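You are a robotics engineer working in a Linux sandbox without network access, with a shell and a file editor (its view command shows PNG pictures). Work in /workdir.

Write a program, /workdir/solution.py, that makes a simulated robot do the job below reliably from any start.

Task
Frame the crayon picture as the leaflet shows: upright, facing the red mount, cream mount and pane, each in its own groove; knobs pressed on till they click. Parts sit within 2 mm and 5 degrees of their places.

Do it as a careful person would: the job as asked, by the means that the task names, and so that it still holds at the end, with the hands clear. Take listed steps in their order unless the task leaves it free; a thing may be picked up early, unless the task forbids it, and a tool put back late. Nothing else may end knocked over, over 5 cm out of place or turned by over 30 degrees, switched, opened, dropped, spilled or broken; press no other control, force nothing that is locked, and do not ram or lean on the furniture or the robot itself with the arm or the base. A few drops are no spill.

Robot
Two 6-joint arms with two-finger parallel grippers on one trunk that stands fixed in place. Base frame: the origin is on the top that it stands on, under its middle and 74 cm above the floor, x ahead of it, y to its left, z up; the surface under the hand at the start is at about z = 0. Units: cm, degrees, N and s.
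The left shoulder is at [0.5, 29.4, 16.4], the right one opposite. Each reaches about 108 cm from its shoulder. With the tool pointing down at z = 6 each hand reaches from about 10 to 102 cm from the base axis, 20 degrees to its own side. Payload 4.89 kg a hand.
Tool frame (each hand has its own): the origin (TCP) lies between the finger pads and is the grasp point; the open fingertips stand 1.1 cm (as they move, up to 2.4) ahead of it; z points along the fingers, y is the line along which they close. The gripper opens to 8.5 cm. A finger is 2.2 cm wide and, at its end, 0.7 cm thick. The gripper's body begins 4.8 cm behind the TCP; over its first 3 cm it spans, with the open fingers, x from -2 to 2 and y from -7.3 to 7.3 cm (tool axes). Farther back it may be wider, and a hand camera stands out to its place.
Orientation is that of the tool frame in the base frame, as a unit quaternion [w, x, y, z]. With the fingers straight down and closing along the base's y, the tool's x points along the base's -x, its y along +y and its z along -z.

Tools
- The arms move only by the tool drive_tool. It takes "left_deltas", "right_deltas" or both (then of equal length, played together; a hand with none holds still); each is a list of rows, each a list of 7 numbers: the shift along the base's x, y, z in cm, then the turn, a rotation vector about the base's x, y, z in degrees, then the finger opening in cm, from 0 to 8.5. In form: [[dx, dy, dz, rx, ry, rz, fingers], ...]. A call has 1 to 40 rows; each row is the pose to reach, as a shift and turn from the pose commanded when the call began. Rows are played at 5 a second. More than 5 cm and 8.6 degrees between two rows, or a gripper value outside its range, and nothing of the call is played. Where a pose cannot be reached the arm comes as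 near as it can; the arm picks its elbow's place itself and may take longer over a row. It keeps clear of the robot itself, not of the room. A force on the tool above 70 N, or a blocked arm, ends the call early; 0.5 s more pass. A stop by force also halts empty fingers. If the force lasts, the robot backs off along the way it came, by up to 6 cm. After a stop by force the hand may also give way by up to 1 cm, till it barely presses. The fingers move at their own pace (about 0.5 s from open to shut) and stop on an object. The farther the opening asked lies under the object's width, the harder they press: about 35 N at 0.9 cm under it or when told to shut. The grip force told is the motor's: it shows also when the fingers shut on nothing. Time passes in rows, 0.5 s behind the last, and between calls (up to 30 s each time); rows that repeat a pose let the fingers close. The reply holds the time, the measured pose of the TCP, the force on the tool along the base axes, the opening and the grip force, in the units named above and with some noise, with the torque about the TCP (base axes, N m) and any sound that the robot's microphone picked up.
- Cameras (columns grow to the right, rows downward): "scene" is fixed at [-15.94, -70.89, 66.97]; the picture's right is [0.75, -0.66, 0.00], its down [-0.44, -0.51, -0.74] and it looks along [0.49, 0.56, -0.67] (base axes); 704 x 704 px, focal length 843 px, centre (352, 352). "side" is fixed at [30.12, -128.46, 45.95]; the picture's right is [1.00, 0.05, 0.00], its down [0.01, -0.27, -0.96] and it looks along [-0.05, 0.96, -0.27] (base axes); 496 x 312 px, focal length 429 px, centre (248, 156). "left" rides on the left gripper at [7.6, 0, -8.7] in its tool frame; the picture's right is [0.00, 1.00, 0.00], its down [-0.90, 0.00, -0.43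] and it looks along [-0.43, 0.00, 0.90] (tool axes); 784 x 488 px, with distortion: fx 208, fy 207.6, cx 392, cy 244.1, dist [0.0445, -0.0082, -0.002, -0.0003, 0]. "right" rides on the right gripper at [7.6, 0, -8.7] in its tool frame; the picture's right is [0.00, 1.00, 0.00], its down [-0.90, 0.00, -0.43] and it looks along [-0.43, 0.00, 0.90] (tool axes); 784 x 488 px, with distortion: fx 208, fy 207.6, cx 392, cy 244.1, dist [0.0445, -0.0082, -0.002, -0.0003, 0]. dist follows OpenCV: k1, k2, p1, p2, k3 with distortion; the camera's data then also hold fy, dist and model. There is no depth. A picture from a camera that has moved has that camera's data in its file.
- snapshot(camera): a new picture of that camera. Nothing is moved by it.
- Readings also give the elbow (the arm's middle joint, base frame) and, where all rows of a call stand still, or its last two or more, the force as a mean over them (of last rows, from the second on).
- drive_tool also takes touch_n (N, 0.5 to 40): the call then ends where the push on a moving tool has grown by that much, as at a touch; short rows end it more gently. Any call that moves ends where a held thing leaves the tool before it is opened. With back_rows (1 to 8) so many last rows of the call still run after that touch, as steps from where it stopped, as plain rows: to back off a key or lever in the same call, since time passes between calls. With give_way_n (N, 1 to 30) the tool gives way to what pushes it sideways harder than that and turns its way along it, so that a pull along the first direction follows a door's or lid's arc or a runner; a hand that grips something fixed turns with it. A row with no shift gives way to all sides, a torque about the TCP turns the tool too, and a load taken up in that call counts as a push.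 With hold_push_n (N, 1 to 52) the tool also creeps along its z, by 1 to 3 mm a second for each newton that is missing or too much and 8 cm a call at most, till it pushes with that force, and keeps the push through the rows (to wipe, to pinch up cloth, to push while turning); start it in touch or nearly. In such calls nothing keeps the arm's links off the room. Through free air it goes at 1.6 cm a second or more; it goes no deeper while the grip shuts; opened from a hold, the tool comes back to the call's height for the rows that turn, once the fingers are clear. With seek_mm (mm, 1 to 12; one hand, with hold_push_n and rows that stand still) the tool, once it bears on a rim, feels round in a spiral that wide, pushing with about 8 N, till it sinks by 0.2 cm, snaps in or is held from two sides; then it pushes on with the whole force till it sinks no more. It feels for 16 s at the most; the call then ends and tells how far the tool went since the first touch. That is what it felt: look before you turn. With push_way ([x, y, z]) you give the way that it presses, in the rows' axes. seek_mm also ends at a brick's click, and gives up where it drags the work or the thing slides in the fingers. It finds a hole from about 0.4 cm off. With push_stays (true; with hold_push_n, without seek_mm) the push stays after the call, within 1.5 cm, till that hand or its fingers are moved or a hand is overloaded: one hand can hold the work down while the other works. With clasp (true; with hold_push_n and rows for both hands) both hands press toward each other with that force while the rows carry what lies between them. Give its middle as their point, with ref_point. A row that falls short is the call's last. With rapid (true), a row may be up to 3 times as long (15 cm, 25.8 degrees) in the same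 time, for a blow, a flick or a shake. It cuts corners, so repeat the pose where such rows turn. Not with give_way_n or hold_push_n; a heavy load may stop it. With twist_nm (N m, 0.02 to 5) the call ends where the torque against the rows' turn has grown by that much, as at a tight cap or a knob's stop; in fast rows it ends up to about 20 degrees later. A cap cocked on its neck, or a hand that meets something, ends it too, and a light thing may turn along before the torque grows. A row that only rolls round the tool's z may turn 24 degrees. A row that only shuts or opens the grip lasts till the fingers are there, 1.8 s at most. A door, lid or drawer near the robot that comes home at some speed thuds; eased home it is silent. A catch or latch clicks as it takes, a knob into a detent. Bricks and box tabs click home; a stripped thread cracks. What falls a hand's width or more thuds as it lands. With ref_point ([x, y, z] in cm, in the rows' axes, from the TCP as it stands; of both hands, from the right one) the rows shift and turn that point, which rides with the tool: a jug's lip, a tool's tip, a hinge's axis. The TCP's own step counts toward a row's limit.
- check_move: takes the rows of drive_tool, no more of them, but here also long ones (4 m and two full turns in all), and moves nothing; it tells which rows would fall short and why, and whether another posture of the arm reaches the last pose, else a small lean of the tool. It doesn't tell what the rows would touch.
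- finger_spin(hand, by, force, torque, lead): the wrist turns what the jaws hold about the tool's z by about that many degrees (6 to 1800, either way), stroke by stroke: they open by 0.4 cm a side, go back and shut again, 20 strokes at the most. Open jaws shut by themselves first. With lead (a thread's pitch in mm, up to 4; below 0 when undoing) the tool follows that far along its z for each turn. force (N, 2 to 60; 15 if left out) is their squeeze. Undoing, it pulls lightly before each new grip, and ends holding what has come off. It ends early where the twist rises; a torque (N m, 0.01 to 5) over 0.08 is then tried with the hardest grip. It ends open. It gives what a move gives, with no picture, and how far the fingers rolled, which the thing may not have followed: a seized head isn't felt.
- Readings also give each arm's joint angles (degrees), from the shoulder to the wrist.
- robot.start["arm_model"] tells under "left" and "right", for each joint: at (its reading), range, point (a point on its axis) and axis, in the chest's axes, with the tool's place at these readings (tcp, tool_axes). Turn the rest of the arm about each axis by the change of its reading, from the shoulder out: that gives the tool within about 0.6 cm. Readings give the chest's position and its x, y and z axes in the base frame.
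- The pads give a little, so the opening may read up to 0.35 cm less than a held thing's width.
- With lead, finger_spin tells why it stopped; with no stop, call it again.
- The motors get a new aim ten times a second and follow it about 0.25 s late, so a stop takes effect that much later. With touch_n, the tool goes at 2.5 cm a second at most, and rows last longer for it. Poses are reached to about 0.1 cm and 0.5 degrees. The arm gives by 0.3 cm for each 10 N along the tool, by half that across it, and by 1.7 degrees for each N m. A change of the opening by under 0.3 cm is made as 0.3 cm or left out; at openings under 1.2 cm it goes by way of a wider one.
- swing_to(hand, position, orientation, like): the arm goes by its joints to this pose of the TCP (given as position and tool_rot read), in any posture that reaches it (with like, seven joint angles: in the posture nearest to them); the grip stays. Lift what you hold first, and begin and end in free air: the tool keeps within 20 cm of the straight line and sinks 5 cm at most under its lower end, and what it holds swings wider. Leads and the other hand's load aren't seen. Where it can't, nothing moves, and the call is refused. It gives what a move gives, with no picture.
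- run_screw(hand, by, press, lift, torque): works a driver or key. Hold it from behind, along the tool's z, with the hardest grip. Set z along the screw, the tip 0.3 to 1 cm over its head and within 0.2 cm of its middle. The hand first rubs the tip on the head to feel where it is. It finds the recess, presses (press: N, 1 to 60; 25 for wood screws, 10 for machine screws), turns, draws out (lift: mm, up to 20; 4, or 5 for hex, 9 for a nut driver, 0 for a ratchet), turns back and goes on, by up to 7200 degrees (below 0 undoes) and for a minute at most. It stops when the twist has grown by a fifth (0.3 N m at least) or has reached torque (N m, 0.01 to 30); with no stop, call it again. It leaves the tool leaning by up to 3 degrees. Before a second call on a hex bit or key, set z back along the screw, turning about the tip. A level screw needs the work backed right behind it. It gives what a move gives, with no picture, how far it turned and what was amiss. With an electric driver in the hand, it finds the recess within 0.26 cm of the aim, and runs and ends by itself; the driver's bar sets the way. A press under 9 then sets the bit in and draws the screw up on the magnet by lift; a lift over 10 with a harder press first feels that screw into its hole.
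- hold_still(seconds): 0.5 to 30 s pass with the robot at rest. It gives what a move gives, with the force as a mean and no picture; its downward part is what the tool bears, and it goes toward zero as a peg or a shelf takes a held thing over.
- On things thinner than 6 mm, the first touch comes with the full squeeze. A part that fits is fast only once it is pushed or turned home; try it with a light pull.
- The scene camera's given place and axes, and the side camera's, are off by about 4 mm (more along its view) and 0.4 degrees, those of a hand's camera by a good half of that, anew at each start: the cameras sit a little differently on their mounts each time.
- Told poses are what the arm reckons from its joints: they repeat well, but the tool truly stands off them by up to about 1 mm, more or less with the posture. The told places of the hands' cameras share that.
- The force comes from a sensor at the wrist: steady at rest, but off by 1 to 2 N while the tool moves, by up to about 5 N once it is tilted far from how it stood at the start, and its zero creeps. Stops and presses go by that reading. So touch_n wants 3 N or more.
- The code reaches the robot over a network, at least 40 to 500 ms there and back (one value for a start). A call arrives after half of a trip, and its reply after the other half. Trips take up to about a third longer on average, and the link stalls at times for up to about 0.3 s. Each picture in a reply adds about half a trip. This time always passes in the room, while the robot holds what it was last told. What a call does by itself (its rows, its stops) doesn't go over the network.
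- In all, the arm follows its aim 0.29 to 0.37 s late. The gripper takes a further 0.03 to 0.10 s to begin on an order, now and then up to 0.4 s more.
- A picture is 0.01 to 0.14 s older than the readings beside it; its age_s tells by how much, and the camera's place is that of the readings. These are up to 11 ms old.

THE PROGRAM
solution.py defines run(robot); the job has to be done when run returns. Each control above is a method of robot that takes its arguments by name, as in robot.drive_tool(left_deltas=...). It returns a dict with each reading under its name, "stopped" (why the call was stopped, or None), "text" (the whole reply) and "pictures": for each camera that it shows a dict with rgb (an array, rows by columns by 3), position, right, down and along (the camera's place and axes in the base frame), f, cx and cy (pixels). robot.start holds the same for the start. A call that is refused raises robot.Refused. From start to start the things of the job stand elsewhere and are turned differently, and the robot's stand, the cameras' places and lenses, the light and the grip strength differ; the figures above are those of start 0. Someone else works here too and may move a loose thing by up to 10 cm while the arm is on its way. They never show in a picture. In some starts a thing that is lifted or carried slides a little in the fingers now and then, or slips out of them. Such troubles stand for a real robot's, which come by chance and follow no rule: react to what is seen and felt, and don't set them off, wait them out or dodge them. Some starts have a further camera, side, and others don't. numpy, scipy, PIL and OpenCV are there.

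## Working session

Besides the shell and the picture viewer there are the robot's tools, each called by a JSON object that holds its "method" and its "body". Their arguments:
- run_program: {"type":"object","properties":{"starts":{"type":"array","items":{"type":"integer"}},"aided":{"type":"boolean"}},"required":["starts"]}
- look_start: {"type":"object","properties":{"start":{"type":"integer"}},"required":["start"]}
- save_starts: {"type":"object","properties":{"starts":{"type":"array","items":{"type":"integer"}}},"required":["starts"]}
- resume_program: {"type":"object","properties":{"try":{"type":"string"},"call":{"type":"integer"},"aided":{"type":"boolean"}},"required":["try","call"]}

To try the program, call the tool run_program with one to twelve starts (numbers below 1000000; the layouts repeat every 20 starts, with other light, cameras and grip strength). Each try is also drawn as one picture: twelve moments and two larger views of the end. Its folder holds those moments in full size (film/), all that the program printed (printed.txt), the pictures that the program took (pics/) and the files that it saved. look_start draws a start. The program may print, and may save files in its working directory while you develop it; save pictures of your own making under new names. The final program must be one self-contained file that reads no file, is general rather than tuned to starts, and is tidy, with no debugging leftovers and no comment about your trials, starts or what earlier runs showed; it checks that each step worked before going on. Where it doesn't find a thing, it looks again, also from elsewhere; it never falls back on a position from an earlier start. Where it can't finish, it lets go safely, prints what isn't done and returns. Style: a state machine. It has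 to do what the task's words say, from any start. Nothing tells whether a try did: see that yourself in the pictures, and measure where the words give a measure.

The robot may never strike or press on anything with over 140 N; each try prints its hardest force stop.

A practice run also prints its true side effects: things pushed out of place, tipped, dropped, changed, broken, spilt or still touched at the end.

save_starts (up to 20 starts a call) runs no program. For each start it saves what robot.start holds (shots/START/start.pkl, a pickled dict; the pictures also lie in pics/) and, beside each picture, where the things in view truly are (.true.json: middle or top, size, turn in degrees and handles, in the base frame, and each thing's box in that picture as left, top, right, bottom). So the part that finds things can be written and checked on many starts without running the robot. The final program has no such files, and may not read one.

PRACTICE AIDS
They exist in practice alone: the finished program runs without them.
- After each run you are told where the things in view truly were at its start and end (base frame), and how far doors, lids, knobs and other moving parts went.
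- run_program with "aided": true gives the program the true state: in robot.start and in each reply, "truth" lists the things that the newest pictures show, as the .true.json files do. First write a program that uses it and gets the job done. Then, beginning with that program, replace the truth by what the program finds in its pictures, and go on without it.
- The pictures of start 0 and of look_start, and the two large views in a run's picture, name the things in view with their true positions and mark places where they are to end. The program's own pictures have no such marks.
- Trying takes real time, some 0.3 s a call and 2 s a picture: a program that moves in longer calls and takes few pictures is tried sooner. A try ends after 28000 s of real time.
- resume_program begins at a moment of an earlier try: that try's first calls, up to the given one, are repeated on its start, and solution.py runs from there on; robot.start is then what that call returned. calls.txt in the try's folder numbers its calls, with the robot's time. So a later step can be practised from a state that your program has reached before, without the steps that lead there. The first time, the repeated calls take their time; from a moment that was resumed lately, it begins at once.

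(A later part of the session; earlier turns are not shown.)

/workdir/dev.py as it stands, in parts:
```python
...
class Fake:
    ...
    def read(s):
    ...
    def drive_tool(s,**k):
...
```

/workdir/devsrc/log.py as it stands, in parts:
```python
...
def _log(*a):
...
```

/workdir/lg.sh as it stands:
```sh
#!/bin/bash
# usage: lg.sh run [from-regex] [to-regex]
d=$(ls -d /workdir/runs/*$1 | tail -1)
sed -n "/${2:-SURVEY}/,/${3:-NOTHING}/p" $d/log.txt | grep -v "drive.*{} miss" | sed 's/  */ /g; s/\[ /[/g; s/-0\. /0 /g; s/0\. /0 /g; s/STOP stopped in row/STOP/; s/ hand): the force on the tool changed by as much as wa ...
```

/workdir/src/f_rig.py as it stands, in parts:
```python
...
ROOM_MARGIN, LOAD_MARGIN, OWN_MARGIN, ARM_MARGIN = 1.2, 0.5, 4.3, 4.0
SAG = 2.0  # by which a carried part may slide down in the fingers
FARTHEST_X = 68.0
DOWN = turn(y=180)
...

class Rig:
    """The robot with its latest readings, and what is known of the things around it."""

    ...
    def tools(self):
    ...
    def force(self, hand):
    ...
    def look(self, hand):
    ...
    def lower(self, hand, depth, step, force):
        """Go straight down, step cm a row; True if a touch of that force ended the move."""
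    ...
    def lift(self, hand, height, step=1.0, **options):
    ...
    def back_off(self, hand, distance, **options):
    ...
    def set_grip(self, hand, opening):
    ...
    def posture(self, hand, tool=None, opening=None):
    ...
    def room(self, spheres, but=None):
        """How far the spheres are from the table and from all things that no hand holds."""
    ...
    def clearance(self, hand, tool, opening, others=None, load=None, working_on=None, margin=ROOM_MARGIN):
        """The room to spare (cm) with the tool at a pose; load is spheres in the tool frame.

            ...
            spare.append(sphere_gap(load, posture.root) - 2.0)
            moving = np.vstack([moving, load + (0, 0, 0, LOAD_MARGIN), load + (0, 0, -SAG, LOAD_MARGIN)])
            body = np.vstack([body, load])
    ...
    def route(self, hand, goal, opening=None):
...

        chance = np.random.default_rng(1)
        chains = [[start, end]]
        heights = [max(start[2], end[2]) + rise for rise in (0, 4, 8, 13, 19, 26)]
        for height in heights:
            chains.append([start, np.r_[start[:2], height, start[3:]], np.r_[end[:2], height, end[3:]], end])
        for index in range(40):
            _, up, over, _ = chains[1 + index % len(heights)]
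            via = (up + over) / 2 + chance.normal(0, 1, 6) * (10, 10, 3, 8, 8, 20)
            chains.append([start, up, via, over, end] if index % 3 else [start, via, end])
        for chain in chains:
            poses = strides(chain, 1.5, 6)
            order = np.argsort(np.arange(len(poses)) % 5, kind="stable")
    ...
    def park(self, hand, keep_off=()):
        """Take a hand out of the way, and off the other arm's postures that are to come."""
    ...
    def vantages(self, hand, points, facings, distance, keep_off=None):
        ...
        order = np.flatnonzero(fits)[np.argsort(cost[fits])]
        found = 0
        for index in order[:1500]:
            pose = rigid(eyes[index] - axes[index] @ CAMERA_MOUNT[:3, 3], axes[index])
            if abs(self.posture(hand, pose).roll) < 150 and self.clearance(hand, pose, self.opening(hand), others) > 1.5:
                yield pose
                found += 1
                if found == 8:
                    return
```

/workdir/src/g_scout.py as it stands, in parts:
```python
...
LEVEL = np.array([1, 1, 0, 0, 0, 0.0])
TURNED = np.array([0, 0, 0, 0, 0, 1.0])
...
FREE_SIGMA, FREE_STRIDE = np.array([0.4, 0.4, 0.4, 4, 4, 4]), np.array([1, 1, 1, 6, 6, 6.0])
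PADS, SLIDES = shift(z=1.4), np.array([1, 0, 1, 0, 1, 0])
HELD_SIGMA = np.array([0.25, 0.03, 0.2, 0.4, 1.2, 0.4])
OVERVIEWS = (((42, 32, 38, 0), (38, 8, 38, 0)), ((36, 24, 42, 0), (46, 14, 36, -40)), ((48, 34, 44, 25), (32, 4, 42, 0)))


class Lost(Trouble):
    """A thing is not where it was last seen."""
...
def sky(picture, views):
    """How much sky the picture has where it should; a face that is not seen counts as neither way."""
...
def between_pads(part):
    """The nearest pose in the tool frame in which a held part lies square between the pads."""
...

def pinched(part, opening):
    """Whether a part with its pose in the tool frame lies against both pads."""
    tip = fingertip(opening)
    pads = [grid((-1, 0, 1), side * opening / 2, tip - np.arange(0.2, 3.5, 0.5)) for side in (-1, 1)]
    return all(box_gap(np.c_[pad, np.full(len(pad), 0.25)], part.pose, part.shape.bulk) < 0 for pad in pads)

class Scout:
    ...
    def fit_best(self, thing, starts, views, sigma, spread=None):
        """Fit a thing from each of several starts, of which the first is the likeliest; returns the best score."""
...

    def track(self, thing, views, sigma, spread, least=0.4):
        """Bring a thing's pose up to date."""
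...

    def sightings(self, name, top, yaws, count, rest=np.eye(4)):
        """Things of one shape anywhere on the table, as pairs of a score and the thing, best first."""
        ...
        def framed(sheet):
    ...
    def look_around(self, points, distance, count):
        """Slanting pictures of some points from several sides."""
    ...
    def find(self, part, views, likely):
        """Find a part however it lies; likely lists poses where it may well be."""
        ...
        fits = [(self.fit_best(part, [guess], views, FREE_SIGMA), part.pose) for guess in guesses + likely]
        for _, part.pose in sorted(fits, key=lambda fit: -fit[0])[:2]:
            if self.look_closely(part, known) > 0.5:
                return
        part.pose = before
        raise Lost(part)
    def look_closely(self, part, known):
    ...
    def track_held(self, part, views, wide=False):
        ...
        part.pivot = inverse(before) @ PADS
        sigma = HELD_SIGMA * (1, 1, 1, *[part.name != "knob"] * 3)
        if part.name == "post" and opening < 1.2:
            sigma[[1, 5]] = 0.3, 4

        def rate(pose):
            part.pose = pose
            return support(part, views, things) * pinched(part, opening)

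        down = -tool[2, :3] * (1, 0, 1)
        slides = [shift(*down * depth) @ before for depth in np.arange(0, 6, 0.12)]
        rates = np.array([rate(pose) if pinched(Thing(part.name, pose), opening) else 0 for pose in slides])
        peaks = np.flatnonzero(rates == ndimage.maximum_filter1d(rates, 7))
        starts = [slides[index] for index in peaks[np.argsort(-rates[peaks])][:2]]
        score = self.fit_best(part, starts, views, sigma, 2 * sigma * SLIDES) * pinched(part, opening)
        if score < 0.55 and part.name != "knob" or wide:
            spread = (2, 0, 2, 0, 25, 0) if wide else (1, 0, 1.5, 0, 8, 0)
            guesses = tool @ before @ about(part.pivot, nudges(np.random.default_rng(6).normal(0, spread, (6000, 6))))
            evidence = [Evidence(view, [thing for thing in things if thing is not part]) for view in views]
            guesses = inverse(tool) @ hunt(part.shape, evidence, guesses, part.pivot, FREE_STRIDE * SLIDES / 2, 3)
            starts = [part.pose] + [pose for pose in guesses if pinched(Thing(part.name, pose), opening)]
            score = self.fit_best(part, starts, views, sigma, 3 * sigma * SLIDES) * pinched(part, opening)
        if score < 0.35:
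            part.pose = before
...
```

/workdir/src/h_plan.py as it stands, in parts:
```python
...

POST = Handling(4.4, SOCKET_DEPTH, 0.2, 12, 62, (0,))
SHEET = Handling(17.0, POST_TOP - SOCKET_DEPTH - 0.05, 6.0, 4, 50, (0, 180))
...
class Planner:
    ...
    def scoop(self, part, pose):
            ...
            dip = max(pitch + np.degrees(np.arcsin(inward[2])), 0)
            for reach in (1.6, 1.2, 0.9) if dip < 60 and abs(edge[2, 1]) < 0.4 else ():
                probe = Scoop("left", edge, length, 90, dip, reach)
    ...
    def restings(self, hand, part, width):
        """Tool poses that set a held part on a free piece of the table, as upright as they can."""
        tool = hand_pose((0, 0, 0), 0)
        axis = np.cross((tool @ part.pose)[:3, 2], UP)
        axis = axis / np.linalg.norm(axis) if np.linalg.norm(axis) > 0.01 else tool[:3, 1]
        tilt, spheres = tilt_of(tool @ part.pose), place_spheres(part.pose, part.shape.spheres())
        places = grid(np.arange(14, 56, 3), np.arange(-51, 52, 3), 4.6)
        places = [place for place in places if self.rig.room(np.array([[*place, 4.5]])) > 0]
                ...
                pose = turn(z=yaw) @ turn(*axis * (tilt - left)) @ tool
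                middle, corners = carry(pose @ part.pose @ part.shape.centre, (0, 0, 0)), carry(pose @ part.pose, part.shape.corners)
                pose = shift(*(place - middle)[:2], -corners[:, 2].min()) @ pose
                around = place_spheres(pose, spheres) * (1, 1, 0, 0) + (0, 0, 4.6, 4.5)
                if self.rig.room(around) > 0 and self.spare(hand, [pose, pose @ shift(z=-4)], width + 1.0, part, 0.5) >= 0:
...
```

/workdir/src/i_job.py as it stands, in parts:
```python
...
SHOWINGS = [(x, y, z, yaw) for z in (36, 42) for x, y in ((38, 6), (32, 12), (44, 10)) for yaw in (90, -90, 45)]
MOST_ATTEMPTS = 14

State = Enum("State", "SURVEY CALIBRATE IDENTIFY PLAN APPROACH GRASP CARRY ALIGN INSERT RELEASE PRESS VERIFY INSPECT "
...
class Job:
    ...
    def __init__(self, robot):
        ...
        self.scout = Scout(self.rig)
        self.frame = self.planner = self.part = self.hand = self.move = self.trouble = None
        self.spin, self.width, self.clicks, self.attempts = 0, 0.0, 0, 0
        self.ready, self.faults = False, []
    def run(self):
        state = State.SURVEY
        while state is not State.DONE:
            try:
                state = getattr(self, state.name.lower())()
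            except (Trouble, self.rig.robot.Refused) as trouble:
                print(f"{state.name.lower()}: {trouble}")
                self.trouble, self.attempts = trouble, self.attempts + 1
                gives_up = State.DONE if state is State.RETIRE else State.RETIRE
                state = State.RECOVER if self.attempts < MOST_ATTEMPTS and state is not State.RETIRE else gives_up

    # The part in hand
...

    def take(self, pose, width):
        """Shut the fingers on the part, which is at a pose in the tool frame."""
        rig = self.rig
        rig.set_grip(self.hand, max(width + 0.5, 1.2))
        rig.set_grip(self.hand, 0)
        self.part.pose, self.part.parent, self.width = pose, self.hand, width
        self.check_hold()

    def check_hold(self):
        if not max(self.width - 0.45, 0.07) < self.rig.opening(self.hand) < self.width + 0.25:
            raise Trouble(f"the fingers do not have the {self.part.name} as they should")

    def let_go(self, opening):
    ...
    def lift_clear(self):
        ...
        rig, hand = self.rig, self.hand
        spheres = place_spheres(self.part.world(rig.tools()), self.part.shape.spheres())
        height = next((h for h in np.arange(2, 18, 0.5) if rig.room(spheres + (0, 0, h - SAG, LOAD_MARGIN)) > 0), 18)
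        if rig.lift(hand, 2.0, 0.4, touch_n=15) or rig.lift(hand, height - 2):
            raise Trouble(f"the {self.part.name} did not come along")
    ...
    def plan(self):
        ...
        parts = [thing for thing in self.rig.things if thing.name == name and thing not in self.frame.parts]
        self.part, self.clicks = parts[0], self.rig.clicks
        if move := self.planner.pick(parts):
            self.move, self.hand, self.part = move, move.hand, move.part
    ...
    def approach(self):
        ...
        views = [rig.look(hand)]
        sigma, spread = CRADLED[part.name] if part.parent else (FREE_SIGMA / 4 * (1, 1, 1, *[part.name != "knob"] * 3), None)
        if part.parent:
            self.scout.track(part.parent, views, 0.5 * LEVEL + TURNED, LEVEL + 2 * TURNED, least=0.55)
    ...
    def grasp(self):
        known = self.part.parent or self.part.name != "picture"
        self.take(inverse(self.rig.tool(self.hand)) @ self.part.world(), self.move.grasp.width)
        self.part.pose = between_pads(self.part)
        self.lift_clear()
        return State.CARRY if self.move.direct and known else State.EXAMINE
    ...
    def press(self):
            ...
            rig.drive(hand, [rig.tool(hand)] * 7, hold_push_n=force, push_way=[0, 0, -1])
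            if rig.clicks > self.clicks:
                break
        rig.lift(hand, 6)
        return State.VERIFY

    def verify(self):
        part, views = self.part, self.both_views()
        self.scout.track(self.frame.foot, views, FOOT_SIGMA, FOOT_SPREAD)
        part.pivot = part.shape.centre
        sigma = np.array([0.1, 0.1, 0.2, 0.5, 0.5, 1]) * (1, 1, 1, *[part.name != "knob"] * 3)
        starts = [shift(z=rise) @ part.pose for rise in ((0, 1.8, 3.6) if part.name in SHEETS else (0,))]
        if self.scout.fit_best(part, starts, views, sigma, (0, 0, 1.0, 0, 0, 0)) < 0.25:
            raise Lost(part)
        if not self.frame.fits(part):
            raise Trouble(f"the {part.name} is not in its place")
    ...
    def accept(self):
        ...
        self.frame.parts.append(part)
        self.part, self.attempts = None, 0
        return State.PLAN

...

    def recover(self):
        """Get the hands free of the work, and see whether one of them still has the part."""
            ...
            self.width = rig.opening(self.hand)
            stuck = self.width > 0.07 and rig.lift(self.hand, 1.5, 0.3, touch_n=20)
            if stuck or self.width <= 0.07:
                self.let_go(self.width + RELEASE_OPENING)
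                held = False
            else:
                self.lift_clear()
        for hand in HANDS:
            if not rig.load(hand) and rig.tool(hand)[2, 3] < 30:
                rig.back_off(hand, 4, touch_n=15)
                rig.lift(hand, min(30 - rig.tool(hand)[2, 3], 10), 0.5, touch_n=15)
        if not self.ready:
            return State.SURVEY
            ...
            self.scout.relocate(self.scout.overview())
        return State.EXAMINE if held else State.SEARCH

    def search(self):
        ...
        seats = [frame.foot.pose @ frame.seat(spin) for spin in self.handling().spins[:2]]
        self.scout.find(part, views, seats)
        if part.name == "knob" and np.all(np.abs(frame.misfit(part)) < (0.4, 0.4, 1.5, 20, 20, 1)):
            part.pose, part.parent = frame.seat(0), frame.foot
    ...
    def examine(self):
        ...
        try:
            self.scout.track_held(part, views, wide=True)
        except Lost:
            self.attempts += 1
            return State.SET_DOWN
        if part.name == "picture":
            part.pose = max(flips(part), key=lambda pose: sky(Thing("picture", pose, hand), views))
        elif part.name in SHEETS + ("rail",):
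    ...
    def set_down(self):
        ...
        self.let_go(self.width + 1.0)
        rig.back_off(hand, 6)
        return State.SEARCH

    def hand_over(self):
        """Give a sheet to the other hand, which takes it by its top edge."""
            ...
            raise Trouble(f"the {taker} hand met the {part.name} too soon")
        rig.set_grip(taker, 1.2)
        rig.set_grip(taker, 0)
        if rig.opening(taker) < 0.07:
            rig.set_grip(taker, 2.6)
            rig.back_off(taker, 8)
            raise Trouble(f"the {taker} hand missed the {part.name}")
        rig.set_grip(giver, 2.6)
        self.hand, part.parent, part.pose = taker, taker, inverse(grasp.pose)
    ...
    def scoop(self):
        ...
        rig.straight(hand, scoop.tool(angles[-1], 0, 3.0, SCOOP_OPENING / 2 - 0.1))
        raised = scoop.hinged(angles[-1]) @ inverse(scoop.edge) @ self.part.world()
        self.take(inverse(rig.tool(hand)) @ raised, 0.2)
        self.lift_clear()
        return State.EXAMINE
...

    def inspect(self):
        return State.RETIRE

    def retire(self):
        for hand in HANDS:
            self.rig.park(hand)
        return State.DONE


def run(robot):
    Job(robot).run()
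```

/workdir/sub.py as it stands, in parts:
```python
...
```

```bash
cd /workdir; cat > tmp/e.py <<'E'
from sub import sub
# --- rig
sub('src/f_rig.py','SAG = 2.0  # by which a carried part may slide down in the fingers\n','')
sub('src/f_rig.py','''class Rig:''','''def with_sag(load, pads):
    """A load's spheres with a margin, and again as far down as it may slide between the pads."""
    sag = np.clip((load[:, 2] + load[:, 3]).max() - pads[:, 2].min(), 0, 3)
    return np.vstack([load + (0, 0, -depth, LOAD_MARGIN) for depth in (0, sag)])


class Rig:''')
sub('src/f_rig.py','moving = np.vstack([moving, load + (0, 0, 0, LOAD_MARGIN), load + (0, 0, -SAG, LOAD_MARGIN)])','moving = np.vstack([moving, with_sag(load, posture.pads)])')
sub('src/f_rig.py','''        chance = np.random.default_rng(1)
        chains = [[start, end]]
        heights = [max(start[2], end[2]) + rise for rise in (0, 4, 8, 13, 19, 26)]
        for height in heights:
            chains.append([start, np.r_[start[:2], height, start[3:]], np.r_[end[:2], height, end[3:]], end])
        for index in range(40):
            _, up, over, _ = chains[1 + index % len(heights)]
            via = (up + over) / 2 + chance.normal(0, 1, 6) * (10, 10, 3, 8, 8, 20)
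            chains.append([start, up, via, over, end] if index % 3 else [start, via, end])
        for chain in chains:
''','''        def effort(chain):
            legs = np.diff(chain, axis=0)
            length = np.linalg.norm(legs[:, :3], axis=1) + np.linalg.norm(legs[:, 3:], axis=1) / 6
            return length.sum() + bool(thing) * max(pose[2] for pose in chain)

        chance, chains = np.random.default_rng(1), [[start, end]]
        for height in max(start[2], end[2]) + np.array([0, 2, 5, 8, 13, 19, 26]):
            up, over = np.r_[start[:2], height, start[3:]], np.r_[end[:2], height, end[3:]]
            vias = (up + over) / 2 + chance.normal(0, 1, (9, 6)) * (10, 10, 2, 6, 6, 15)
            chains += [[start, up, over, end]] + [[start, up, via, over, end] for via in vias[:6]]
            chains += [[start, via, end] for via in vias[6:]]
        for chain in sorted(chains, key=effort):
''')
sub('src/f_rig.py','''        found = 0
        for index in order[:1500]:
            pose = rigid(eyes[index] - axes[index] @ CAMERA_MOUNT[:3, 3], axes[index])
            if abs(self.posture(hand, pose).roll) < 150 and self.clearance(hand, pose, self.opening(hand), others) > 1.5:
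                yield pose
                found += 1
                if found == 8:
                    return
''','''        poses = (rigid(eyes[index] - axes[index] @ CAMERA_MOUNT[:3, 3], axes[index]) for index in order[:1500])
        return itertools.islice((pose for pose in poses if abs(self.posture(hand, pose).roll) < 150
                                 and self.clearance(hand, pose, self.opening(hand), others) > 1.5), 8)
''')
# --- scout
sub('src/g_scout.py','''OVERVIEWS = (((42, 32, 38, 0), (38, 8, 38, 0)), ((36, 24, 42, 0), (46, 14, 36, -40)), ((48, 34, 44, 25), (32, 4, 42, 0)))
''','''SEAT_SIGMA = np.array([0.1, 0.08, 0.08, 0.4, 0.3, 0.7])
OVERVIEWS = (((42, 32, 38, 0), (38, 8, 38, 0)), ((36, 24, 42, 0), (46, 14, 36, -40)),
             ((48, 34, 44, 25), (32, 4, 42, 0)))
''')
sub('src/g_scout.py','''def pinched(''','''def telling(part, sigma):
    """Six amounts without the turns, if the part is too round to show them."""
    return np.array(sigma, float) * (1, 1, 1, *[part.name != "knob"] * 3)


def alike(first, second):
    return first.name == second.name or first.name in SHEETS and second.name in SHEETS


def pinched(''')
sub('src/g_scout.py','''    def track(self, thing, views, sigma, spread, least=0.4):''','''    def best_along(self, thing, poses, views, count):
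        """Of a row of poses, those at which the thing's edges are best shown."""
        rates = np.array([support(thing, views, self.rig.things) for thing.pose in poses])
        peaks = np.flatnonzero(rates == ndimage.maximum_filter1d(rates, 7))
        return [poses[index] for index in peaks[np.argsort(-rates[peaks])][:count]]

    def track(self, thing, views, sigma, spread, least=0.4):''')
sub('src/g_scout.py','''    def sightings(self''','''    def track_seated(self, part, views):
        """Fit a part where it was put in or, if clearly better, higher up."""
        seat, part.pivot = part.pose, part.shape.centre
        seated = self.fit(part, views, telling(part, SEAT_SIGMA)) + 0.12, part.pose
        starts = self.best_along(part, [shift(z=rise) @ seat for rise in np.arange(0.3, 6, 0.15)], views, 2)
        raised = self.fit_best(part, starts, views, telling(part, 2 * SEAT_SIGMA)), part.pose
        score, part.pose = max(seated, raised, key=lambda fit: fit[0])
        if score < 0.5:
            part.pose = seat
            raise Lost(part)

    def glance(self, hand):
        """Check that the foot and the boards stand where they did, as far as a camera shows them."""
        view, things = self.rig.look(hand), self.rig.things
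        for thing in things:
            if thing.name in ("foot", "board") and Trace(view, thing, things, 6).weight.sum() > 30:
                before = thing.pose
                score, thing.pose = self.fit(thing, [view], LEVEL + TURNED, LEVEL + 2 * TURNED), before
                if score < 0.45:
                    raise Lost(thing)

    def sightings(self''')
sub('src/g_scout.py','''        sigma = HELD_SIGMA * (1, 1, 1, *[part.name != "knob"] * 3)
''','''        sigma = telling(part, HELD_SIGMA)
''')
sub('src/g_scout.py','''
        def rate(pose):
            part.pose = pose
            return support(part, views, things) * pinched(part, opening)

        down = -tool[2, :3] * (1, 0, 1)
        slides = [shift(*down * depth) @ before for depth in np.arange(0, 6, 0.12)]
        rates = np.array([rate(pose) if pinched(Thing(part.name, pose), opening) else 0 for pose in slides])
        peaks = np.flatnonzero(rates == ndimage.maximum_filter1d(rates, 7))
        starts = [slides[index] for index in peaks[np.argsort(-rates[peaks])][:2]]
        score = self.fit_best(part, starts, views, sigma, 2 * sigma * SLIDES) * pinched(part, opening)
        if score < 0.55 and part.name != "knob" or wide:
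''','''
        def held(poses):
            return [pose for pose in poses if pinched(part.shape, pose, opening)]

        def fit(starts):
            return self.fit_best(part, starts, views, sigma, 2 * sigma * SLIDES) * len(held([part.pose]))

        slides = [shift(*tool[2, :3] * (-depth, 0, -depth)) @ before for depth in np.arange(0, 6, 0.12)]
        score = fit(self.best_along(part, held(slides) or [before], views, 2))
        if score < 0.55 and part.name != "knob" or wide:
''')
sub('src/g_scout.py','''            starts = [part.pose] + [pose for pose in guesses if pinched(Thing(part.name, pose), opening)]
            score = self.fit_best(part, starts, views, sigma, 3 * sigma * SLIDES) * pinched(part, opening)
        if score < 0.35:''','''            score = fit([part.pose] + held(guesses))
        if score < 0.42:''')
sub('src/g_scout.py','''def pinched(part, opening):
    """Whether a part with its pose in the tool frame lies against both pads."""''','''def pinched(shape, pose, opening):
    """Whether a shape with that pose in the tool frame lies against both pads."""''')
sub('src/g_scout.py','part.pose, part.shape.bulk) < 0 for pad in pads)','pose, shape.bulk) < 0 for pad in pads)')
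sub('src/g_scout.py','''        for _, part.pose in sorted(fits, key=lambda fit: -fit[0])[:2]:
            if self.look_closely(part, known) > 0.5:
                return
''','''        twins = [thing.world() @ thing.shape.centre for thing in known if alike(thing, part)]

        def own(pose):
            return all(np.linalg.norm((pose @ shape.centre - twin)[:3, 3]) > 0.45 for twin in twins)

        for _, part.pose in sorted((fit for fit in fits if own(fit[1])), key=lambda fit: -fit[0])[:2]:
            if self.look_closely(part, known) > 0.5 and own(part.pose):
                return
''')
# --- plan
sub('src/h_plan.py','POST = Handling(4.4,','POST = Handling(5.2,')
sub('src/h_plan.py','if dip < 60 and abs(edge[2, 1]) < 0.4 else ()','if dip < 60 and inward[2] > -0.8 and abs(edge[2, 1]) < 0.4 else ()')
sub('src/h_plan.py','''        """Tool poses that set a held part on a free piece of the table, as upright as they can."""
        tool = hand_pose((0, 0, 0), 0)
        axis = np.cross((tool @ part.pose)[:3, 2], UP)
        axis = axis / np.linalg.norm(axis) if np.linalg.norm(axis) > 0.01 else tool[:3, 1]
        tilt, spheres = tilt_of(tool @ part.pose), place_spheres(part.pose, part.shape.spheres())
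''','''        """Tool poses that set a held part on a free piece of the table: a sheet flat, the rest upright."""
        tool = hand_pose((0, 0, 0), 0)
        top = tool @ part.pose @ turn(x=90 * (part.name in SHEETS))
        axis = np.cross(top[:3, 2], UP)
        axis = axis / np.linalg.norm(axis) if np.linalg.norm(axis) > 0.01 else tool[:3, 1]
        tilt, spheres = tilt_of(top), place_spheres(part.pose, part.shape.spheres())
''')
sub('src/h_plan.py','''                middle, corners = carry(pose @ part.pose @ part.shape.centre, (0, 0, 0)), carry(pose @ part.pose, part.shape.corners)
                pose = shift(*(place - middle)[:2], -corners[:, 2].min()) @ pose
''','''                corners = carry(pose @ part.pose, part.shape.corners)
                pose = shift(*(place - corners.mean(0))[:2], -corners[:, 2].min()) @ pose
''')
# --- job
J='src/i_job.py'
sub(J,'''        self.frame = self.planner = self.part = self.hand = self.move = self.trouble = None
''','''        self.frame = self.planner = self.part = self.hand = self.move = self.origin = self.trouble = None
''')
sub(J,'''    def take(self, pose, width):
        """Shut the fingers on the part, which is at a pose in the tool frame."""
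        rig = self.rig
        rig.set_grip(self.hand, max(width + 0.5, 1.2))
        rig.set_grip(self.hand, 0)
        self.part.pose, self.part.parent, self.width = pose, self.hand, width
        self.check_hold()

    def check_hold(self):
        if not max(self.width - 0.45, 0.07) < self.rig.opening(self.hand) < self.width + 0.25:
            raise Trouble(f"the fingers do not have the {self.part.name} as they should")
''','''    def shut_on(self, hand, width):
        """Shut the fingers on something of that width, and open them again if they find anything else."""
        rig, opening = self.rig, self.rig.grips[hand]
        rig.set_grip(hand, max(width + 0.5, 1.2))
        rig.set_grip(hand, 0)
        if not self.holds(hand, width):
            rig.set_grip(hand, opening)
            rig.back_off(hand, 4, touch_n=15)
            raise Trouble(f"the fingers did not get the {self.part.name}")

    def take(self, pose, width):
        """Take the part, which is at a pose in the room."""
        self.origin, pose = pose, inverse(self.rig.tool(self.hand)) @ pose
        self.shut_on(self.hand, width)
        self.part.pose, self.part.parent, self.width = pose, self.hand, width
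        self.part.pose = between_pads(self.part)

    def holds(self, hand, width):
        return max(width - 0.45, EMPTY) < self.rig.opening(hand) < width + 0.25

    def check_hold(self):
        if not self.holds(self.hand, self.width):
            raise Trouble(f"the {self.part.name} has slipped from the fingers")
''')
sub(J,'''        spheres = place_spheres(self.part.world(rig.tools()), self.part.shape.spheres())
        height = next((h for h in np.arange(2, 18, 0.5) if rig.room(spheres + (0, 0, h - SAG, LOAD_MARGIN)) > 0), 18)
''','''        load = place_spheres(self.part.world(rig.tools()), self.part.shape.spheres())
        load = with_sag(load, rig.posture(hand).pads)
        height = next((h for h in np.arange(2, 18, 0.5) if rig.room(load + (0, 0, h, 0)) > 0), 18)
''')
sub(J,'MOST_ATTEMPTS = 14\n','EMPTY = 0.07  # the widest that fingers read when they are shut on nothing\nMOST_ATTEMPTS = 14\n')
sub(J,'''        self.part, self.clicks = parts[0], self.rig.clicks
''','''        parts = [part for part in parts if part.parent is None] or parts
        self.part, self.clicks = parts[0], self.rig.clicks
''')
sub(J,'''        sigma, spread = CRADLED[part.name] if part.parent else (FREE_SIGMA / 4 * (1, 1, 1, *[part.name != "knob"] * 3), None)
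''','''        sigma, spread = CRADLED[part.name] if part.parent else (telling(part, FREE_SIGMA / 4), None)
''')
sub(J,'''        self.take(inverse(self.rig.tool(self.hand)) @ self.part.world(), self.move.grasp.width)
        self.part.pose = between_pads(self.part)
''','''        self.take(self.part.world(), self.move.grasp.width)
''')
sub(J,'''        self.check_hold()
        points = {"post"''','''        self.check_hold()
        self.scout.glance(OTHER[hand])
        points = {"post"''')
sub(J,'''            if rig.clicks > self.clicks:
                break
        rig.lift(hand, 6)
''','''            if rig.clicks > self.clicks:
                break
        else:
            self.faults.append("no click was heard from a knob")
        rig.lift(hand, 6)
''')
sub(J,'''        part.pivot = part.shape.centre
        sigma = np.array([0.1, 0.1, 0.2, 0.5, 0.5, 1]) * (1, 1, 1, *[part.name != "knob"] * 3)
        starts = [shift(z=rise) @ part.pose for rise in ((0, 1.8, 3.6) if part.name in SHEETS else (0,))]
        if self.scout.fit_best(part, starts, views, sigma, (0, 0, 1.0, 0, 0, 0)) < 0.25:
            raise Lost(part)
''','''        self.scout.track_seated(part, views)
''')
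sub(J,'''        self.part, self.attempts = None, 0
''','''        self.part, self.origin, self.attempts = None, None, 0
''')
sub(J,'''            stuck = self.width > 0.07 and rig.lift(self.hand, 1.5, 0.3, touch_n=20)
            if stuck or self.width <= 0.07:
                self.let_go(self.width + RELEASE_OPENING)
                held = False
            else:
                self.lift_clear()
        for hand in HANDS:
            if not rig.load(hand) and rig.tool(hand)[2, 3] < 30:
                rig.back_off(hand, 4, touch_n=15)
                rig.lift(hand, min(30 - rig.tool(hand)[2, 3], 10), 0.5, touch_n=15)
''','''            if self.width > EMPTY and not rig.lift(self.hand, 1.5, 0.3, touch_n=20):
                self.lift_clear()
            else:
                rig.set_grip(self.hand, 0)
                held = rig.opening(self.hand) > EMPTY and rig.force(self.hand)[2] > -4
            if not held:
                self.let_go(self.width + RELEASE_OPENING)
        self.free_hands()
''')
sub(J,'''    def recover(self):''','''    def free_hands(self):
        """Draw the empty hands up out of the work."""
        rig = self.rig
        for hand in HANDS:
            if not rig.load(hand) and rig.tool(hand)[2, 3] < 30 and rig.room(rig.posture(hand).pads) < 2.5:
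                rig.back_off(hand, 4, touch_n=15)
                rig.lift(hand, 6, 0.5, touch_n=15)

    def recover(self):''')
sub(J,'''        self.scout.find(part, views, seats)
''','''        self.scout.find(part, views, seats + [part.world() if self.origin is None else self.origin])
''')
sub(J,'''        try:
            self.scout.track_held(part, views, wide=True)
        except Lost:
            self.attempts += 1
            return State.SET_DOWN
''','''        self.scout.track_held(part, views, wide=True)
''')
sub(J,'''        return State.EXAMINE if held else State.SEARCH
''','''        if held and self.attempts % 5 == 4 and part.name not in SHEETS:
            return State.SET_DOWN
        return State.EXAMINE if held else State.SEARCH
''')
sub(J,'''        rig.set_grip(taker, 1.2)
        rig.set_grip(taker, 0)
        if rig.opening(taker) < 0.07:
            rig.set_grip(taker, 2.6)
            rig.back_off(taker, 8)
            raise Trouble(f"the {taker} hand missed the {part.name}")
''','''        self.shut_on(taker, grasp.width)
''')
sub(J,'''        raised = scoop.hinged(angles[-1]) @ inverse(scoop.edge) @ self.part.world()
        self.take(inverse(rig.tool(hand)) @ raised, 0.2)
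''','''        self.take(scoop.hinged(angles[-1]) @ inverse(scoop.edge) @ self.part.world(), 0.2)
''')
sub(J,'''        rig.back_off(hand, 6)
        return State.SEARCH
''','''        rig.back_off(hand, 6)
        self.attempts += 1
        return State.SEARCH
''')
s=open(J).read(); i=s.index('    def inspect(self)'); j=s.index('\n\ndef run(robot)')
s=s[:i]+'''    def inspect(self):
        """Look at the finished frame from several sides, and note what is not in its place."""
        frame, scout = self.frame, self.scout
        self.hand = None
        for hand in HANDS:
            self.rig.park(hand)
        views = scout.look_around(carry(frame.foot.pose, grid((-11, 11), 0, (2, 18.5))), 22, 3)
        scout.track(frame.foot, views, FOOT_SIGMA, FOOT_SPREAD)
        for index, part in enumerate(frame.parts):
            part.pivot = part.shape.centre
            if scout.fit(part, views, telling(part, SEAT_SIGMA)) < 0.3 or not frame.fits(part, index):
                self.faults.append(f"the {part.name} is not seen in its place")
        if sky(frame.parts[2], views) < 0.1:
            self.faults.append("the picture is not seen upright and facing the front")
        return State.RETIRE

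    def retire(self):
        """Put down what a hand still has, draw the hands clear and tell what is not done."""
        rig, placed = self.rig, len(self.frame.parts) if self.frame else 0
        for step in (self.unload, self.free_hands, *(lambda hand=hand: rig.park(hand) for hand in HANDS)):
            try:
                step()
            except (Trouble, rig.robot.Refused) as trouble:
                self.faults.append(str(trouble))
        self.faults += [f"the {name} is not put in" for name in ORDER[placed:]]
        print("Not done: " + "; ".join(self.faults) if self.faults else "The picture is framed.")
        return State.DONE

    def unload(self):
        if self.part and self.part.parent in HANDS:
            try:
                self.lift_clear()
                self.set_down()
            finally:
                if self.part.parent in HANDS:
                    self.rig.lower(self.hand, 45, 0.4, 4)
                    self.let_go(self.width + RELEASE_OPENING)
'''+s[j:]
open(J,'w').write(s)
sub(J,'''        while state is not State.DONE:
            try:
                state = getattr(self, state.name.lower())()
            except (Trouble, self.rig.robot.Refused) as trouble:
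                print(f"{state.name.lower()}: {trouble}")
                self.trouble, self.attempts = trouble, self.attempts + 1
                gives_up = State.DONE if state is State.RETIRE else State.RETIRE
                state = State.RECOVER if self.attempts < MOST_ATTEMPTS and state is not State.RETIRE else gives_up
''','''        while state is not State.DONE:
            try:
                state = getattr(self, state.name.lower())()
            except (Trouble, self.rig.robot.Refused) as trouble:
                print(f"{state.name.lower()}: {trouble}")
                state, self.trouble, self.attempts = State.RECOVER, trouble, self.attempts + 1
            if self.attempts >= MOST_ATTEMPTS and state is not State.DONE:
                state = State.RETIRE
''')
E
./py tmp/e.py && cat > devsrc/drop.py <<'E'
DROPS=[]   # (part index, fraction of the carry)
_drive0=Rig.drive; _CARRYING=[False]
_carry0=Job.carry
def _carry(self):
    _CARRYING[0]=True
    try: return _carry0(self)
    finally: _CARRYING[0]=False
Job.carry=_carry
def _dropping(self,hand,poses,grip=None,**o):
    j=_JOB[0]
    if _CARRYING[0] and DROPS and self.load(hand) and DROPS[0][0]<=len(j.frame.parts) and len(poses)>6:
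        k,f=DROPS.pop(0)
        if k==len(j.frame.parts):
            d=np.r_[0,np.cumsum([np.linalg.norm((a-b)[:2,3])+0.02 for a,b in zip(poses,poses[1:])])]
            n=int(np.clip(np.searchsorted(d,f*d[-1]),2,len(poses)-1))
            if n>30: _drive0(self,hand,poses[:n-8]); poses=poses[n-8:]; n=8
            rows=self.rows(hand,poses[:n+2],self.tool(hand))
            for r in rows[n-1:]: r[6]=j.width+1.5
            self.reading=self.robot.drive_tool(**{hand+'_deltas':rows})
            _log('  INDUCED DROP',j.part.name,(poses[n-1]@j.part.pose)[:3,3])
            return 'dropped'
    return _drive0(self,hand,poses,grip,**o)
Rig.drive=_dropping
E
python3 build.py log MOST_ATTEMPTS=5
```

```text
2384 lines
```

```bash
cd /workdir; cat > tmp/e.py <<'E'
from sub import sub
J='src/i_job.py'
sub(J,'''            if self.width > EMPTY and not rig.lift(self.hand, 1.5, 0.3, touch_n=20):
                self.lift_clear()
            else:
                rig.set_grip(self.hand, 0)
                held = rig.opening(self.hand) > EMPTY and rig.force(self.hand)[2] > -4
            if not held:
                self.let_go''','''            held = self.width > EMPTY and not rig.lift(self.hand, 1.5, 0.3, touch_n=20)
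            if held:
                self.lift_clear()
            else:
                self.let_go''')
sub(J,'        self.hand = None\n','')
E
./py tmp/e.py; python3 build.py log MOST_ATTEMPTS=5
```

```text
2381 lines
```

{"method": "run_program", "body": {"starts": [103,107,43,48], "aided": true}}

```text
start 103: the program ran to its end; ended at 700 s after 185 calls; force stops 0; side effects: none; picture: runs/027_start103/film.png
truly, at the start (base frame, cm): slate frame foot middle [34.8, 0.0, 1.3], turned -92.0 degrees; grooved frame post middle [40.7, -37.6, 8.8], turned -82.0 degrees; grooved frame post middle [41.7, -45.0, 8.8], turned -82.0 degrees; frame top rail middle [33.8, -31.5, 3.3], turned 8.0 degrees; mounted crayon picture middle [28.4, 33.1, 6.7], turned -109.0 degrees; red window mount middle [40.2, 29.0, 6.6], turned -109.0 degrees; cream window mount middle [22.6, 35.1, 6.6], turned -109.0 degrees; acrylic pane middle [34.2, 31.0, 6.6], turned -109.0 degrees; brass frame knob middle [28.8, -39.2, 2.7], turned -82.0 degrees; brass frame knob middle [29.8, -46.6, 2.7], turned -82.0 degrees; picture frame leaflet middle [62.5, -2.5, 13.3], turned -90.0 degrees; frame parts board middle [34.9, -39.4, 1.6], turned -82.0 degrees; sheet board middle [32.3, 31.7, 0.9], turned -109.0 degrees
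truly, at the end (base frame, cm): slate frame foot middle [34.8, 0.0, 1.3], turned -92.0 degrees; grooved frame post middle [33.8, -23.4, 1.8], turned -63.0 degrees; grooved frame post middle [34.4, -9.0, 9.4], turned 88.0 degrees; frame top rail middle [33.8, -31.5, 3.3], turned 8.0 degrees; mounted crayon picture middle [28.4, 33.1, 6.7], turned -109.0 degrees; red window mount middle [40.2, 29.0, 6.6], turned -109.0 degrees; cream window mount middle [22.6, 35.1, 6.6], turned -109.0 degrees; acrylic pane middle [34.2, 31.0, 6.6], turned -109.0 degrees; brass frame knob middle [28.8, -39.2, 2.7], turned -82.0 degrees; brass frame knob middle [29.8, -46.6, 2.7], turned -82.0 degrees; frame parts board middle [34.9, -39.4, 1.6], turned -82.0 degrees; sheet board middle [32.3, 31.7, 0.9], turned -109.0 degrees
carry: the right arm did not arrive (stopped in row 13 (right hand): the held thing left the tool; the commanded pose is now the measured one)
plan: there is no clear grasp for the post
plan: there is no clear grasp for the post
plan: there is no clear grasp for the post
plan: there is no clear grasp for the post
Not done: the post is not put in; the picture is not put in; the red mount is not put in; the cream mount is not put in; the pane is not put in; the rail is not put in; the knob is not put in; the knob is not put in
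mounted 1 clicks 0

start 107: the program ran to its end; ended at 933 s after 258 calls; force stops 0; side effects: none; picture: runs/027_start107/film.png
truly, at the start (base frame, cm): slate frame foot middle [35.4, 6.1, 1.3], turned -45.0 degrees; grooved frame post middle [40.4, -27.0, 8.8], turned -96.0 degrees; grooved frame post middle [39.7, -34.5, 8.8], turned -96.0 degrees; frame top rail middle [35.2, -19.5, 3.3], turned -6.0 degrees; mounted crayon picture middle [27.2, 39.3, 6.7], turned -80.0 degrees; red window mount middle [39.4, 41.6, 6.6], turned -80.0 degrees; cream window mount middle [21.2, 38.2, 6.6], turned -80.0 degrees; acrylic pane middle [33.3, 40.4, 6.6], turned -80.0 degrees; brass frame knob middle [28.5, -25.8, 2.7], turned -96.0 degrees; brass frame knob middle [27.7, -33.3, 2.7], turned -96.0 degrees; picture frame leaflet middle [60.8, 9.7, 13.3], turned -92.0 degrees; frame parts board middle [34.4, -27.4, 1.6], turned -96.0 degrees; sheet board middle [31.2, 40.0, 0.9], turned -80.0 degrees
truly, at the end (base frame, cm): slate frame foot middle [35.4, 6.1, 1.3], turned -45.0 degrees; grooved frame post middle [41.8, -0.3, 9.4], turned 135.0 degrees; grooved frame post middle [29.1, 12.5, 9.4], turned -46.0 degrees; frame top rail middle [35.2, -19.5, 3.3], turned -6.0 degrees; mounted crayon picture middle [36.2, 6.8, 8.7], turned -45.0 degrees; red window mount middle [35.7, 6.3, 8.7], turned -45.0 degrees; cream window mount middle [21.1, 38.2, 6.6], turned -80.0 degrees; acrylic pane middle [33.3, 40.4, 6.6], turned -80.0 degrees; brass frame knob middle [28.5, -25.8, 2.7], turned -96.0 degrees; brass frame knob middle [27.7, -33.3, 2.7], turned -96.0 degrees; frame parts board middle [34.4, -27.4, 1.6], turned -96.0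 degrees; picture frame leaflet middle [60.8, 9.7, 13.3], turned -92.0 degrees; sheet board middle [31.2, 40.0, 0.9], turned -80.0 degrees
approach: there is no clear way to the cream mount
approach: there is no clear way to the cream mount
approach: there is no clear way to the cream mount
approach: there is no clear way to the cream mount
approach: there is no clear way to the cream mount
Not done: the cream mount is not put in; the pane is not put in; the rail is not put in; the knob is not put in; the knob is not put in
mounted 4 clicks 0

start 43: the program ran to its end; ended at 930 s after 342 calls; force stops 0; side effects: none; picture: runs/027_start43/film.png
truly, at the start (base frame, cm): slate frame foot middle [34.8, 0.0, 1.3], turned -92.0 degrees; grooved frame post middle [40.7, -37.6, 8.8], turned -82.0 degrees; grooved frame post middle [41.7, -45.0, 8.8], turned -82.0 degrees; frame top rail middle [33.8, -31.5, 3.3], turned 8.0 degrees; mounted crayon picture middle [28.4, 33.1, 6.7], turned -109.0 degrees; red window mount middle [40.2, 29.0, 6.6], turned -109.0 degrees; cream window mount middle [22.6, 35.1, 6.6], turned -109.0 degrees; acrylic pane middle [34.2, 31.0, 6.6], turned -109.0 degrees; brass frame knob middle [28.8, -39.2, 2.7], turned -82.0 degrees; brass frame knob middle [29.8, -46.6, 2.7], turned -82.0 degrees; picture frame leaflet middle [62.5, -2.5, 13.3], turned -90.0 degrees; frame parts board middle [34.9, -39.4, 1.6], turned -82.0 degrees; sheet board middle [32.3, 31.7, 0.9], turned -109.0 degrees
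truly, at the end (base frame, cm): slate frame foot middle [34.8, 0.0, 1.3], turned -92.0 degrees; grooved frame post middle [35.1, 9.0, 9.4], turned -92.0 degrees; grooved frame post middle [34.5, -9.0, 9.4], turned 88.0 degrees; frame top rail middle [34.8, 0.0, 15.7], turned 88.0 degrees; mounted crayon picture middle [35.8, 0.0, 8.7], turned -92.0 degrees; red window mount middle [35.1, 0.1, 8.7], turned -92.0 degrees; cream window mount middle [34.4, 0.1, 8.7], turned -92.0 degrees; acrylic pane middle [33.7, 0.1, 8.7], turned -92.0 degrees; brass frame knob middle [34.4, -9.3, 17.3], turned -59.0 degrees; brass frame knob middle [35.1, 9.3, 17.3], turned -2.0 degrees; frame parts board middle [34.9, -39.4, 1.6], turned -82.0 degrees; sheet board middle [32.2, 31.7, 0.9], turned -109.0 degrees
carry: the right arm did not arrive (stopped in row 5 (right hand): the held thing left the tool; the commanded pose is now the measured one)
Not done: the picture is not seen upright and facing the front
mounted 9 clicks 2

start 48: the program ran to its end; ended at 804 s after 247 calls; force stops 0; side effects: none; picture: runs/027_start48/film.png
truly, at the start (base frame, cm): slate frame foot middle [31.2, 6.7, 1.3], turned 45.0 degrees; grooved frame post middle [34.5, -22.3, 8.8], turned -85.0 degrees; grooved frame post middle [35.2, -29.8, 8.8], turned -85.0 degrees; frame top rail middle [27.9, -16.0, 3.3], turned 5.0 degrees; mounted crayon picture middle [25.3, 38.3, 6.7], turned -95.0 degrees; red window mount middle [37.8, 37.3, 6.6], turned -95.0 degrees; cream window mount middle [19.2, 38.7, 6.6], turned -95.0 degrees; acrylic pane middle [31.5, 37.8, 6.6], turned -95.0 degrees; brass frame knob middle [22.6, -23.5, 2.7], turned -85.0 degrees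; brass frame knob middle [23.3, -31.0, 2.7], turned -85.0 degrees; picture frame leaflet middle [57.5, -5.2, 13.3], turned -91.0 degrees; sheet board middle [29.4, 37.9, 0.9], turned -95.0 degrees; frame parts board middle [28.6, -23.9, 1.6], turned -85.0 degrees
truly, at the end (base frame, cm): slate frame foot middle [31.2, 6.7, 1.3], turned 45.0 degrees; grooved frame post middle [37.6, 13.0, 9.4], turned -135.0 degrees; grooved frame post middle [24.8, 0.3, 9.4], turned 45.0 degrees; frame top rail middle [27.9, -16.0, 3.3], turned 5.0 degrees; mounted crayon picture middle [31.9, 5.9, 8.7], turned -135.0 degrees; red window mount middle [31.4, 6.4, 8.7], turned -135.0 degrees; cream window mount middle [19.2, 38.7, 6.6], turned -95.0 degrees; acrylic pane middle [31.5, 37.8, 6.6], turned -95.0 degrees; brass frame knob middle [22.6, -23.5, 2.7], turned -85.0 degrees; brass frame knob middle [23.3, -31.0, 2.7], turned -85.0 degrees; sheet board middle [29.4, 37.9, 0.9], turned -95.0 degrees; picture frame leaflet middle [57.5, -5.2, 13.3], turned -91.0 degrees; frame parts board middle [28.6, -23.9, 1.6], turned -85.0 degrees
approach: there is no clear way to the cream mount
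approach: there is no clear way to the cream mount
approach: there is no clear way to the cream mount
approach: there is no clear way to the cream mount
approach: there is no clear way to the cream mount
Not done: the cream mount is not put in; the pane is not put in; the rail is not put in; the knob is not put in; the knob is not put in
mounted 4 clicks 0
```

```bash
cd /workdir; W=200 ./lg.sh 027_start48 "PLAN" | grep -v "fit#\|joint\|drive" | tail -32 | head -16;  W=220 ./lg.sh 027_start103 "CARRY" | grep  "FOUND\|TROU\|STOP"; W=220 ./lg.sh 027_start43 "CARRY" | grep  "FOUND\|TROU\|left the"; W=220 ./lg.sh 027_start43 "INSPECT" | cut -c1-120
cat >> dev.py <<'E'
import io
def load_job(run,call,state=None):
    S=pickle.load(open(glob.glob('/workdir/runs/*'+run)[-1]+'/states.pkl','rb'))
    n,st,data=[s for s in S if s[0]==call and (state is None or s[1]==state)][0]
    fake=Fake()
    class U(pickle.Unpickler):
        def persistent_load(s,p): return globals()[p[1]] if p[0]=='c' else SHAPES[p[1]] if p[0]=='s' else fake
    job=U(io.BytesIO(data)).load()
    fake.T=job.rig.tools(); fake.O={h:job.rig.opening(h) for h in HANDS}
    return job
E
```

```text
 332.8 == SEARCH cream mount right call 143 cpu 61
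 431.1 FOUND cream mount [19.18 38.76 6.35] z axis [0.06 -0.01 1. ] y axis [1. -0.08 -0.06] [([19.2, 38.7, 6.6], -95.0, 3)]
 431.1 misfit cream mount [-14.08 -30.88 -2.4 -3.3 -1.15 40.67]
 431.1 == PLAN cream mount right call 167 cpu 175
 431.1 plan right cream mount grasp [0 0 11.29 0 0 0 ] open 2.6 direct True
 431.1 == APPROACH cream mount right call 167 cpu 176
 456.4 !! TROUBLE there is no clear way to the cream mount
 456.4 == RECOVER cream mount right call 168 cpu 176
 456.4 == SEARCH cream mount right call 168 cpu 176
 552.1 FOUND cream mount [19.19 38.76 6.51] z axis [0.06 0 1. ] y axis [1. -0.08 -0.06] [([19.2, 38.7, 6.6], -95.0, 3)]
 552.1 misfit cream mount [-14.05 -30.85 -2.25 -3.09 -1.16 40.68]
 552.1 == PLAN cream mount right call 192 cpu 288
 552.1 plan right cream mount grasp [0 0 11.29 0 0 0 ] open 2.6 direct True
 552.1 == APPROACH cream mount right call 192 cpu 289
 575.3 !! TROUBLE there is no clear way to the cream mount
 575.3 == RECOVER cream mount right call 193 cpu 289
 160.5 drive right {'touch_n': 12} rel [-0.03 -0.02 -0.03 -0.04 0.3 -0.38] F [-0.4 0.3 1.1] open 3.60 STOP 13 (right) touch
 194.7 drive right {} rel [23.29 10.44 6.19 -2.26 -0.07 10.67] F [0 0.1 -0.4] open 0.00 STOP 13 (right hand): the held thing left the tool; the commanded pose is now th 
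 194.7 !! TROUBLE the right arm did not arrive (stopped in row 13 (right hand): the held thing left the tool; the commanded pose is now the measured one)
 307.2 FOUND post [34.88 -22.91 1.85] z axis [-0.89 -0.46 0 ] y axis [0 0 1.] [([33.8, -23.4, 1.8], -63.0, 90), ([34.4, -9.0, 9.4], 88.0, 0)]
 307.2 !! TROUBLE there is no clear grasp for the post
 431.1 FOUND post [34.91 -22.89 1.74] z axis [-0.89 -0.45 0 ] y axis [0 0 1.] [([33.8, -23.4, 1.8], -63.0, 90), ([34.4, -9.0, 9.4], 88.0, 0)]
 431.1 !! TROUBLE there is no clear grasp for the post
 556.5 FOUND post [34.95 -22.89 1.76] z axis [-0.89 -0.46 0 ] y axis [0 0 1.] [([33.8, -23.4, 1.8], -63.0, 90), ([34.4, -9.0, 9.4], 88.0, 0)]
 556.5 !! TROUBLE there is no clear grasp for the post
 677.9 FOUND post [34.9 -22.9 1.77] z axis [-0.89 -0.45 0 ] y axis [0 0 1.] [([33.8, -23.4, 1.8], -63.0, 90), ([34.4, -9.0, 9.4], 88.0, 0)]
 677.9 !! TROUBLE there is no clear grasp for the post
 549.4 drive right {} rel [-31.59 0.08 0.17 -0.34 0.19 -80 ] F [0.5 -0.2 0.1] open 0.00 STOP 5 (right hand): the held thing left the tool; the commanded pose is now the 
 549.4 !! TROUBLE the right arm did not arrive (stopped in row 5 (right hand): the held thing left the tool; the commanded pose is now the measured one)
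 654.0 FOUND rail [34.83 -35.92 2.4 ] z axis [0 0 1.] y axis [-0.13 0.99 0 ] [([34.8, -35.9, 2.5], 7.0, 0)]
 894.6 == INSPECT right call 330 cpu 232
 919.0 fit#379 foot [93, 94, 95] 0.81 moved [-0.05 -0.18 -0.04 0 0 0.06]
 919.0 fit#381 post [93, 94, 95] 0.77 moved [0.03 0.04 -0.01 -0.09 0.01 0.41]
 919.0 misfit post [0.03 -0.09 -0.01 -0.06 -0.02 -0.07]
 919.0 fit#383 post [93, 94, 95] 0.69 moved [0.01 0.01 -0.03 0.06 0.06 0.1 ]
 919.0 misfit post [-0.01 0.06 -0.01 0.17 0.12 0.16]
 919.0 fit#385 picture [93, 94, 95] 0.93 moved [0 0.02 0.01 0.05 -0.01 0.18]
 919.0 misfit picture [-0.02 0.01 0 -0.85 0.06 0.07]
 919.0 fit#387 red mount [93, 94, 95] 0.34 moved [0.06 0.03 -0.01 0.06 0.01 -0.01]
 919.0 misfit red mount [0.07 0.08 -0.04 -0.53 -0.05 -0.3 ]
 919.0 fit#389 cream mount [93, 94, 95] 0.70 moved [0.07 -0.03 0 0.18 0.03 -0.63]
 919.0 misfit cream mount [0.07 0.02 -0.02 -0.36 0.05 -0.51]
 919.0 fit#391 pane [93, 94, 95] 0.77 moved [0 -0.02 0 -0.06 0.01 0.02]
 919.0 misfit pane [0 0.02 0.01 -0.12 0.01 -0.11]
 919.0 fit#393 rail [93, 94, 95] 0.80 moved [0.05 0.02 -0.01 0.05 -0.12 0.09]
 919.0 misfit rail [-0.05 0.03 -0.1 -0.12 -0.05 0.21]
 919.0 fit#395 knob [93, 94, 95] 0.77 moved [-0.05 0.01 -0.01 0 0 0 ]
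 919.0 misfit knob [-0.01 0.03 0.05 0.01 0 0 ]
 919.0 fit#397 knob [93, 94, 95] 0.74 moved [-0.08 -0.04 0.01 0 0 0 ]
 919.0 misfit knob [0.04 -0.01 0.02 0 0 0 ]
 919.0 == RETIRE right call 339 cpu 234
```

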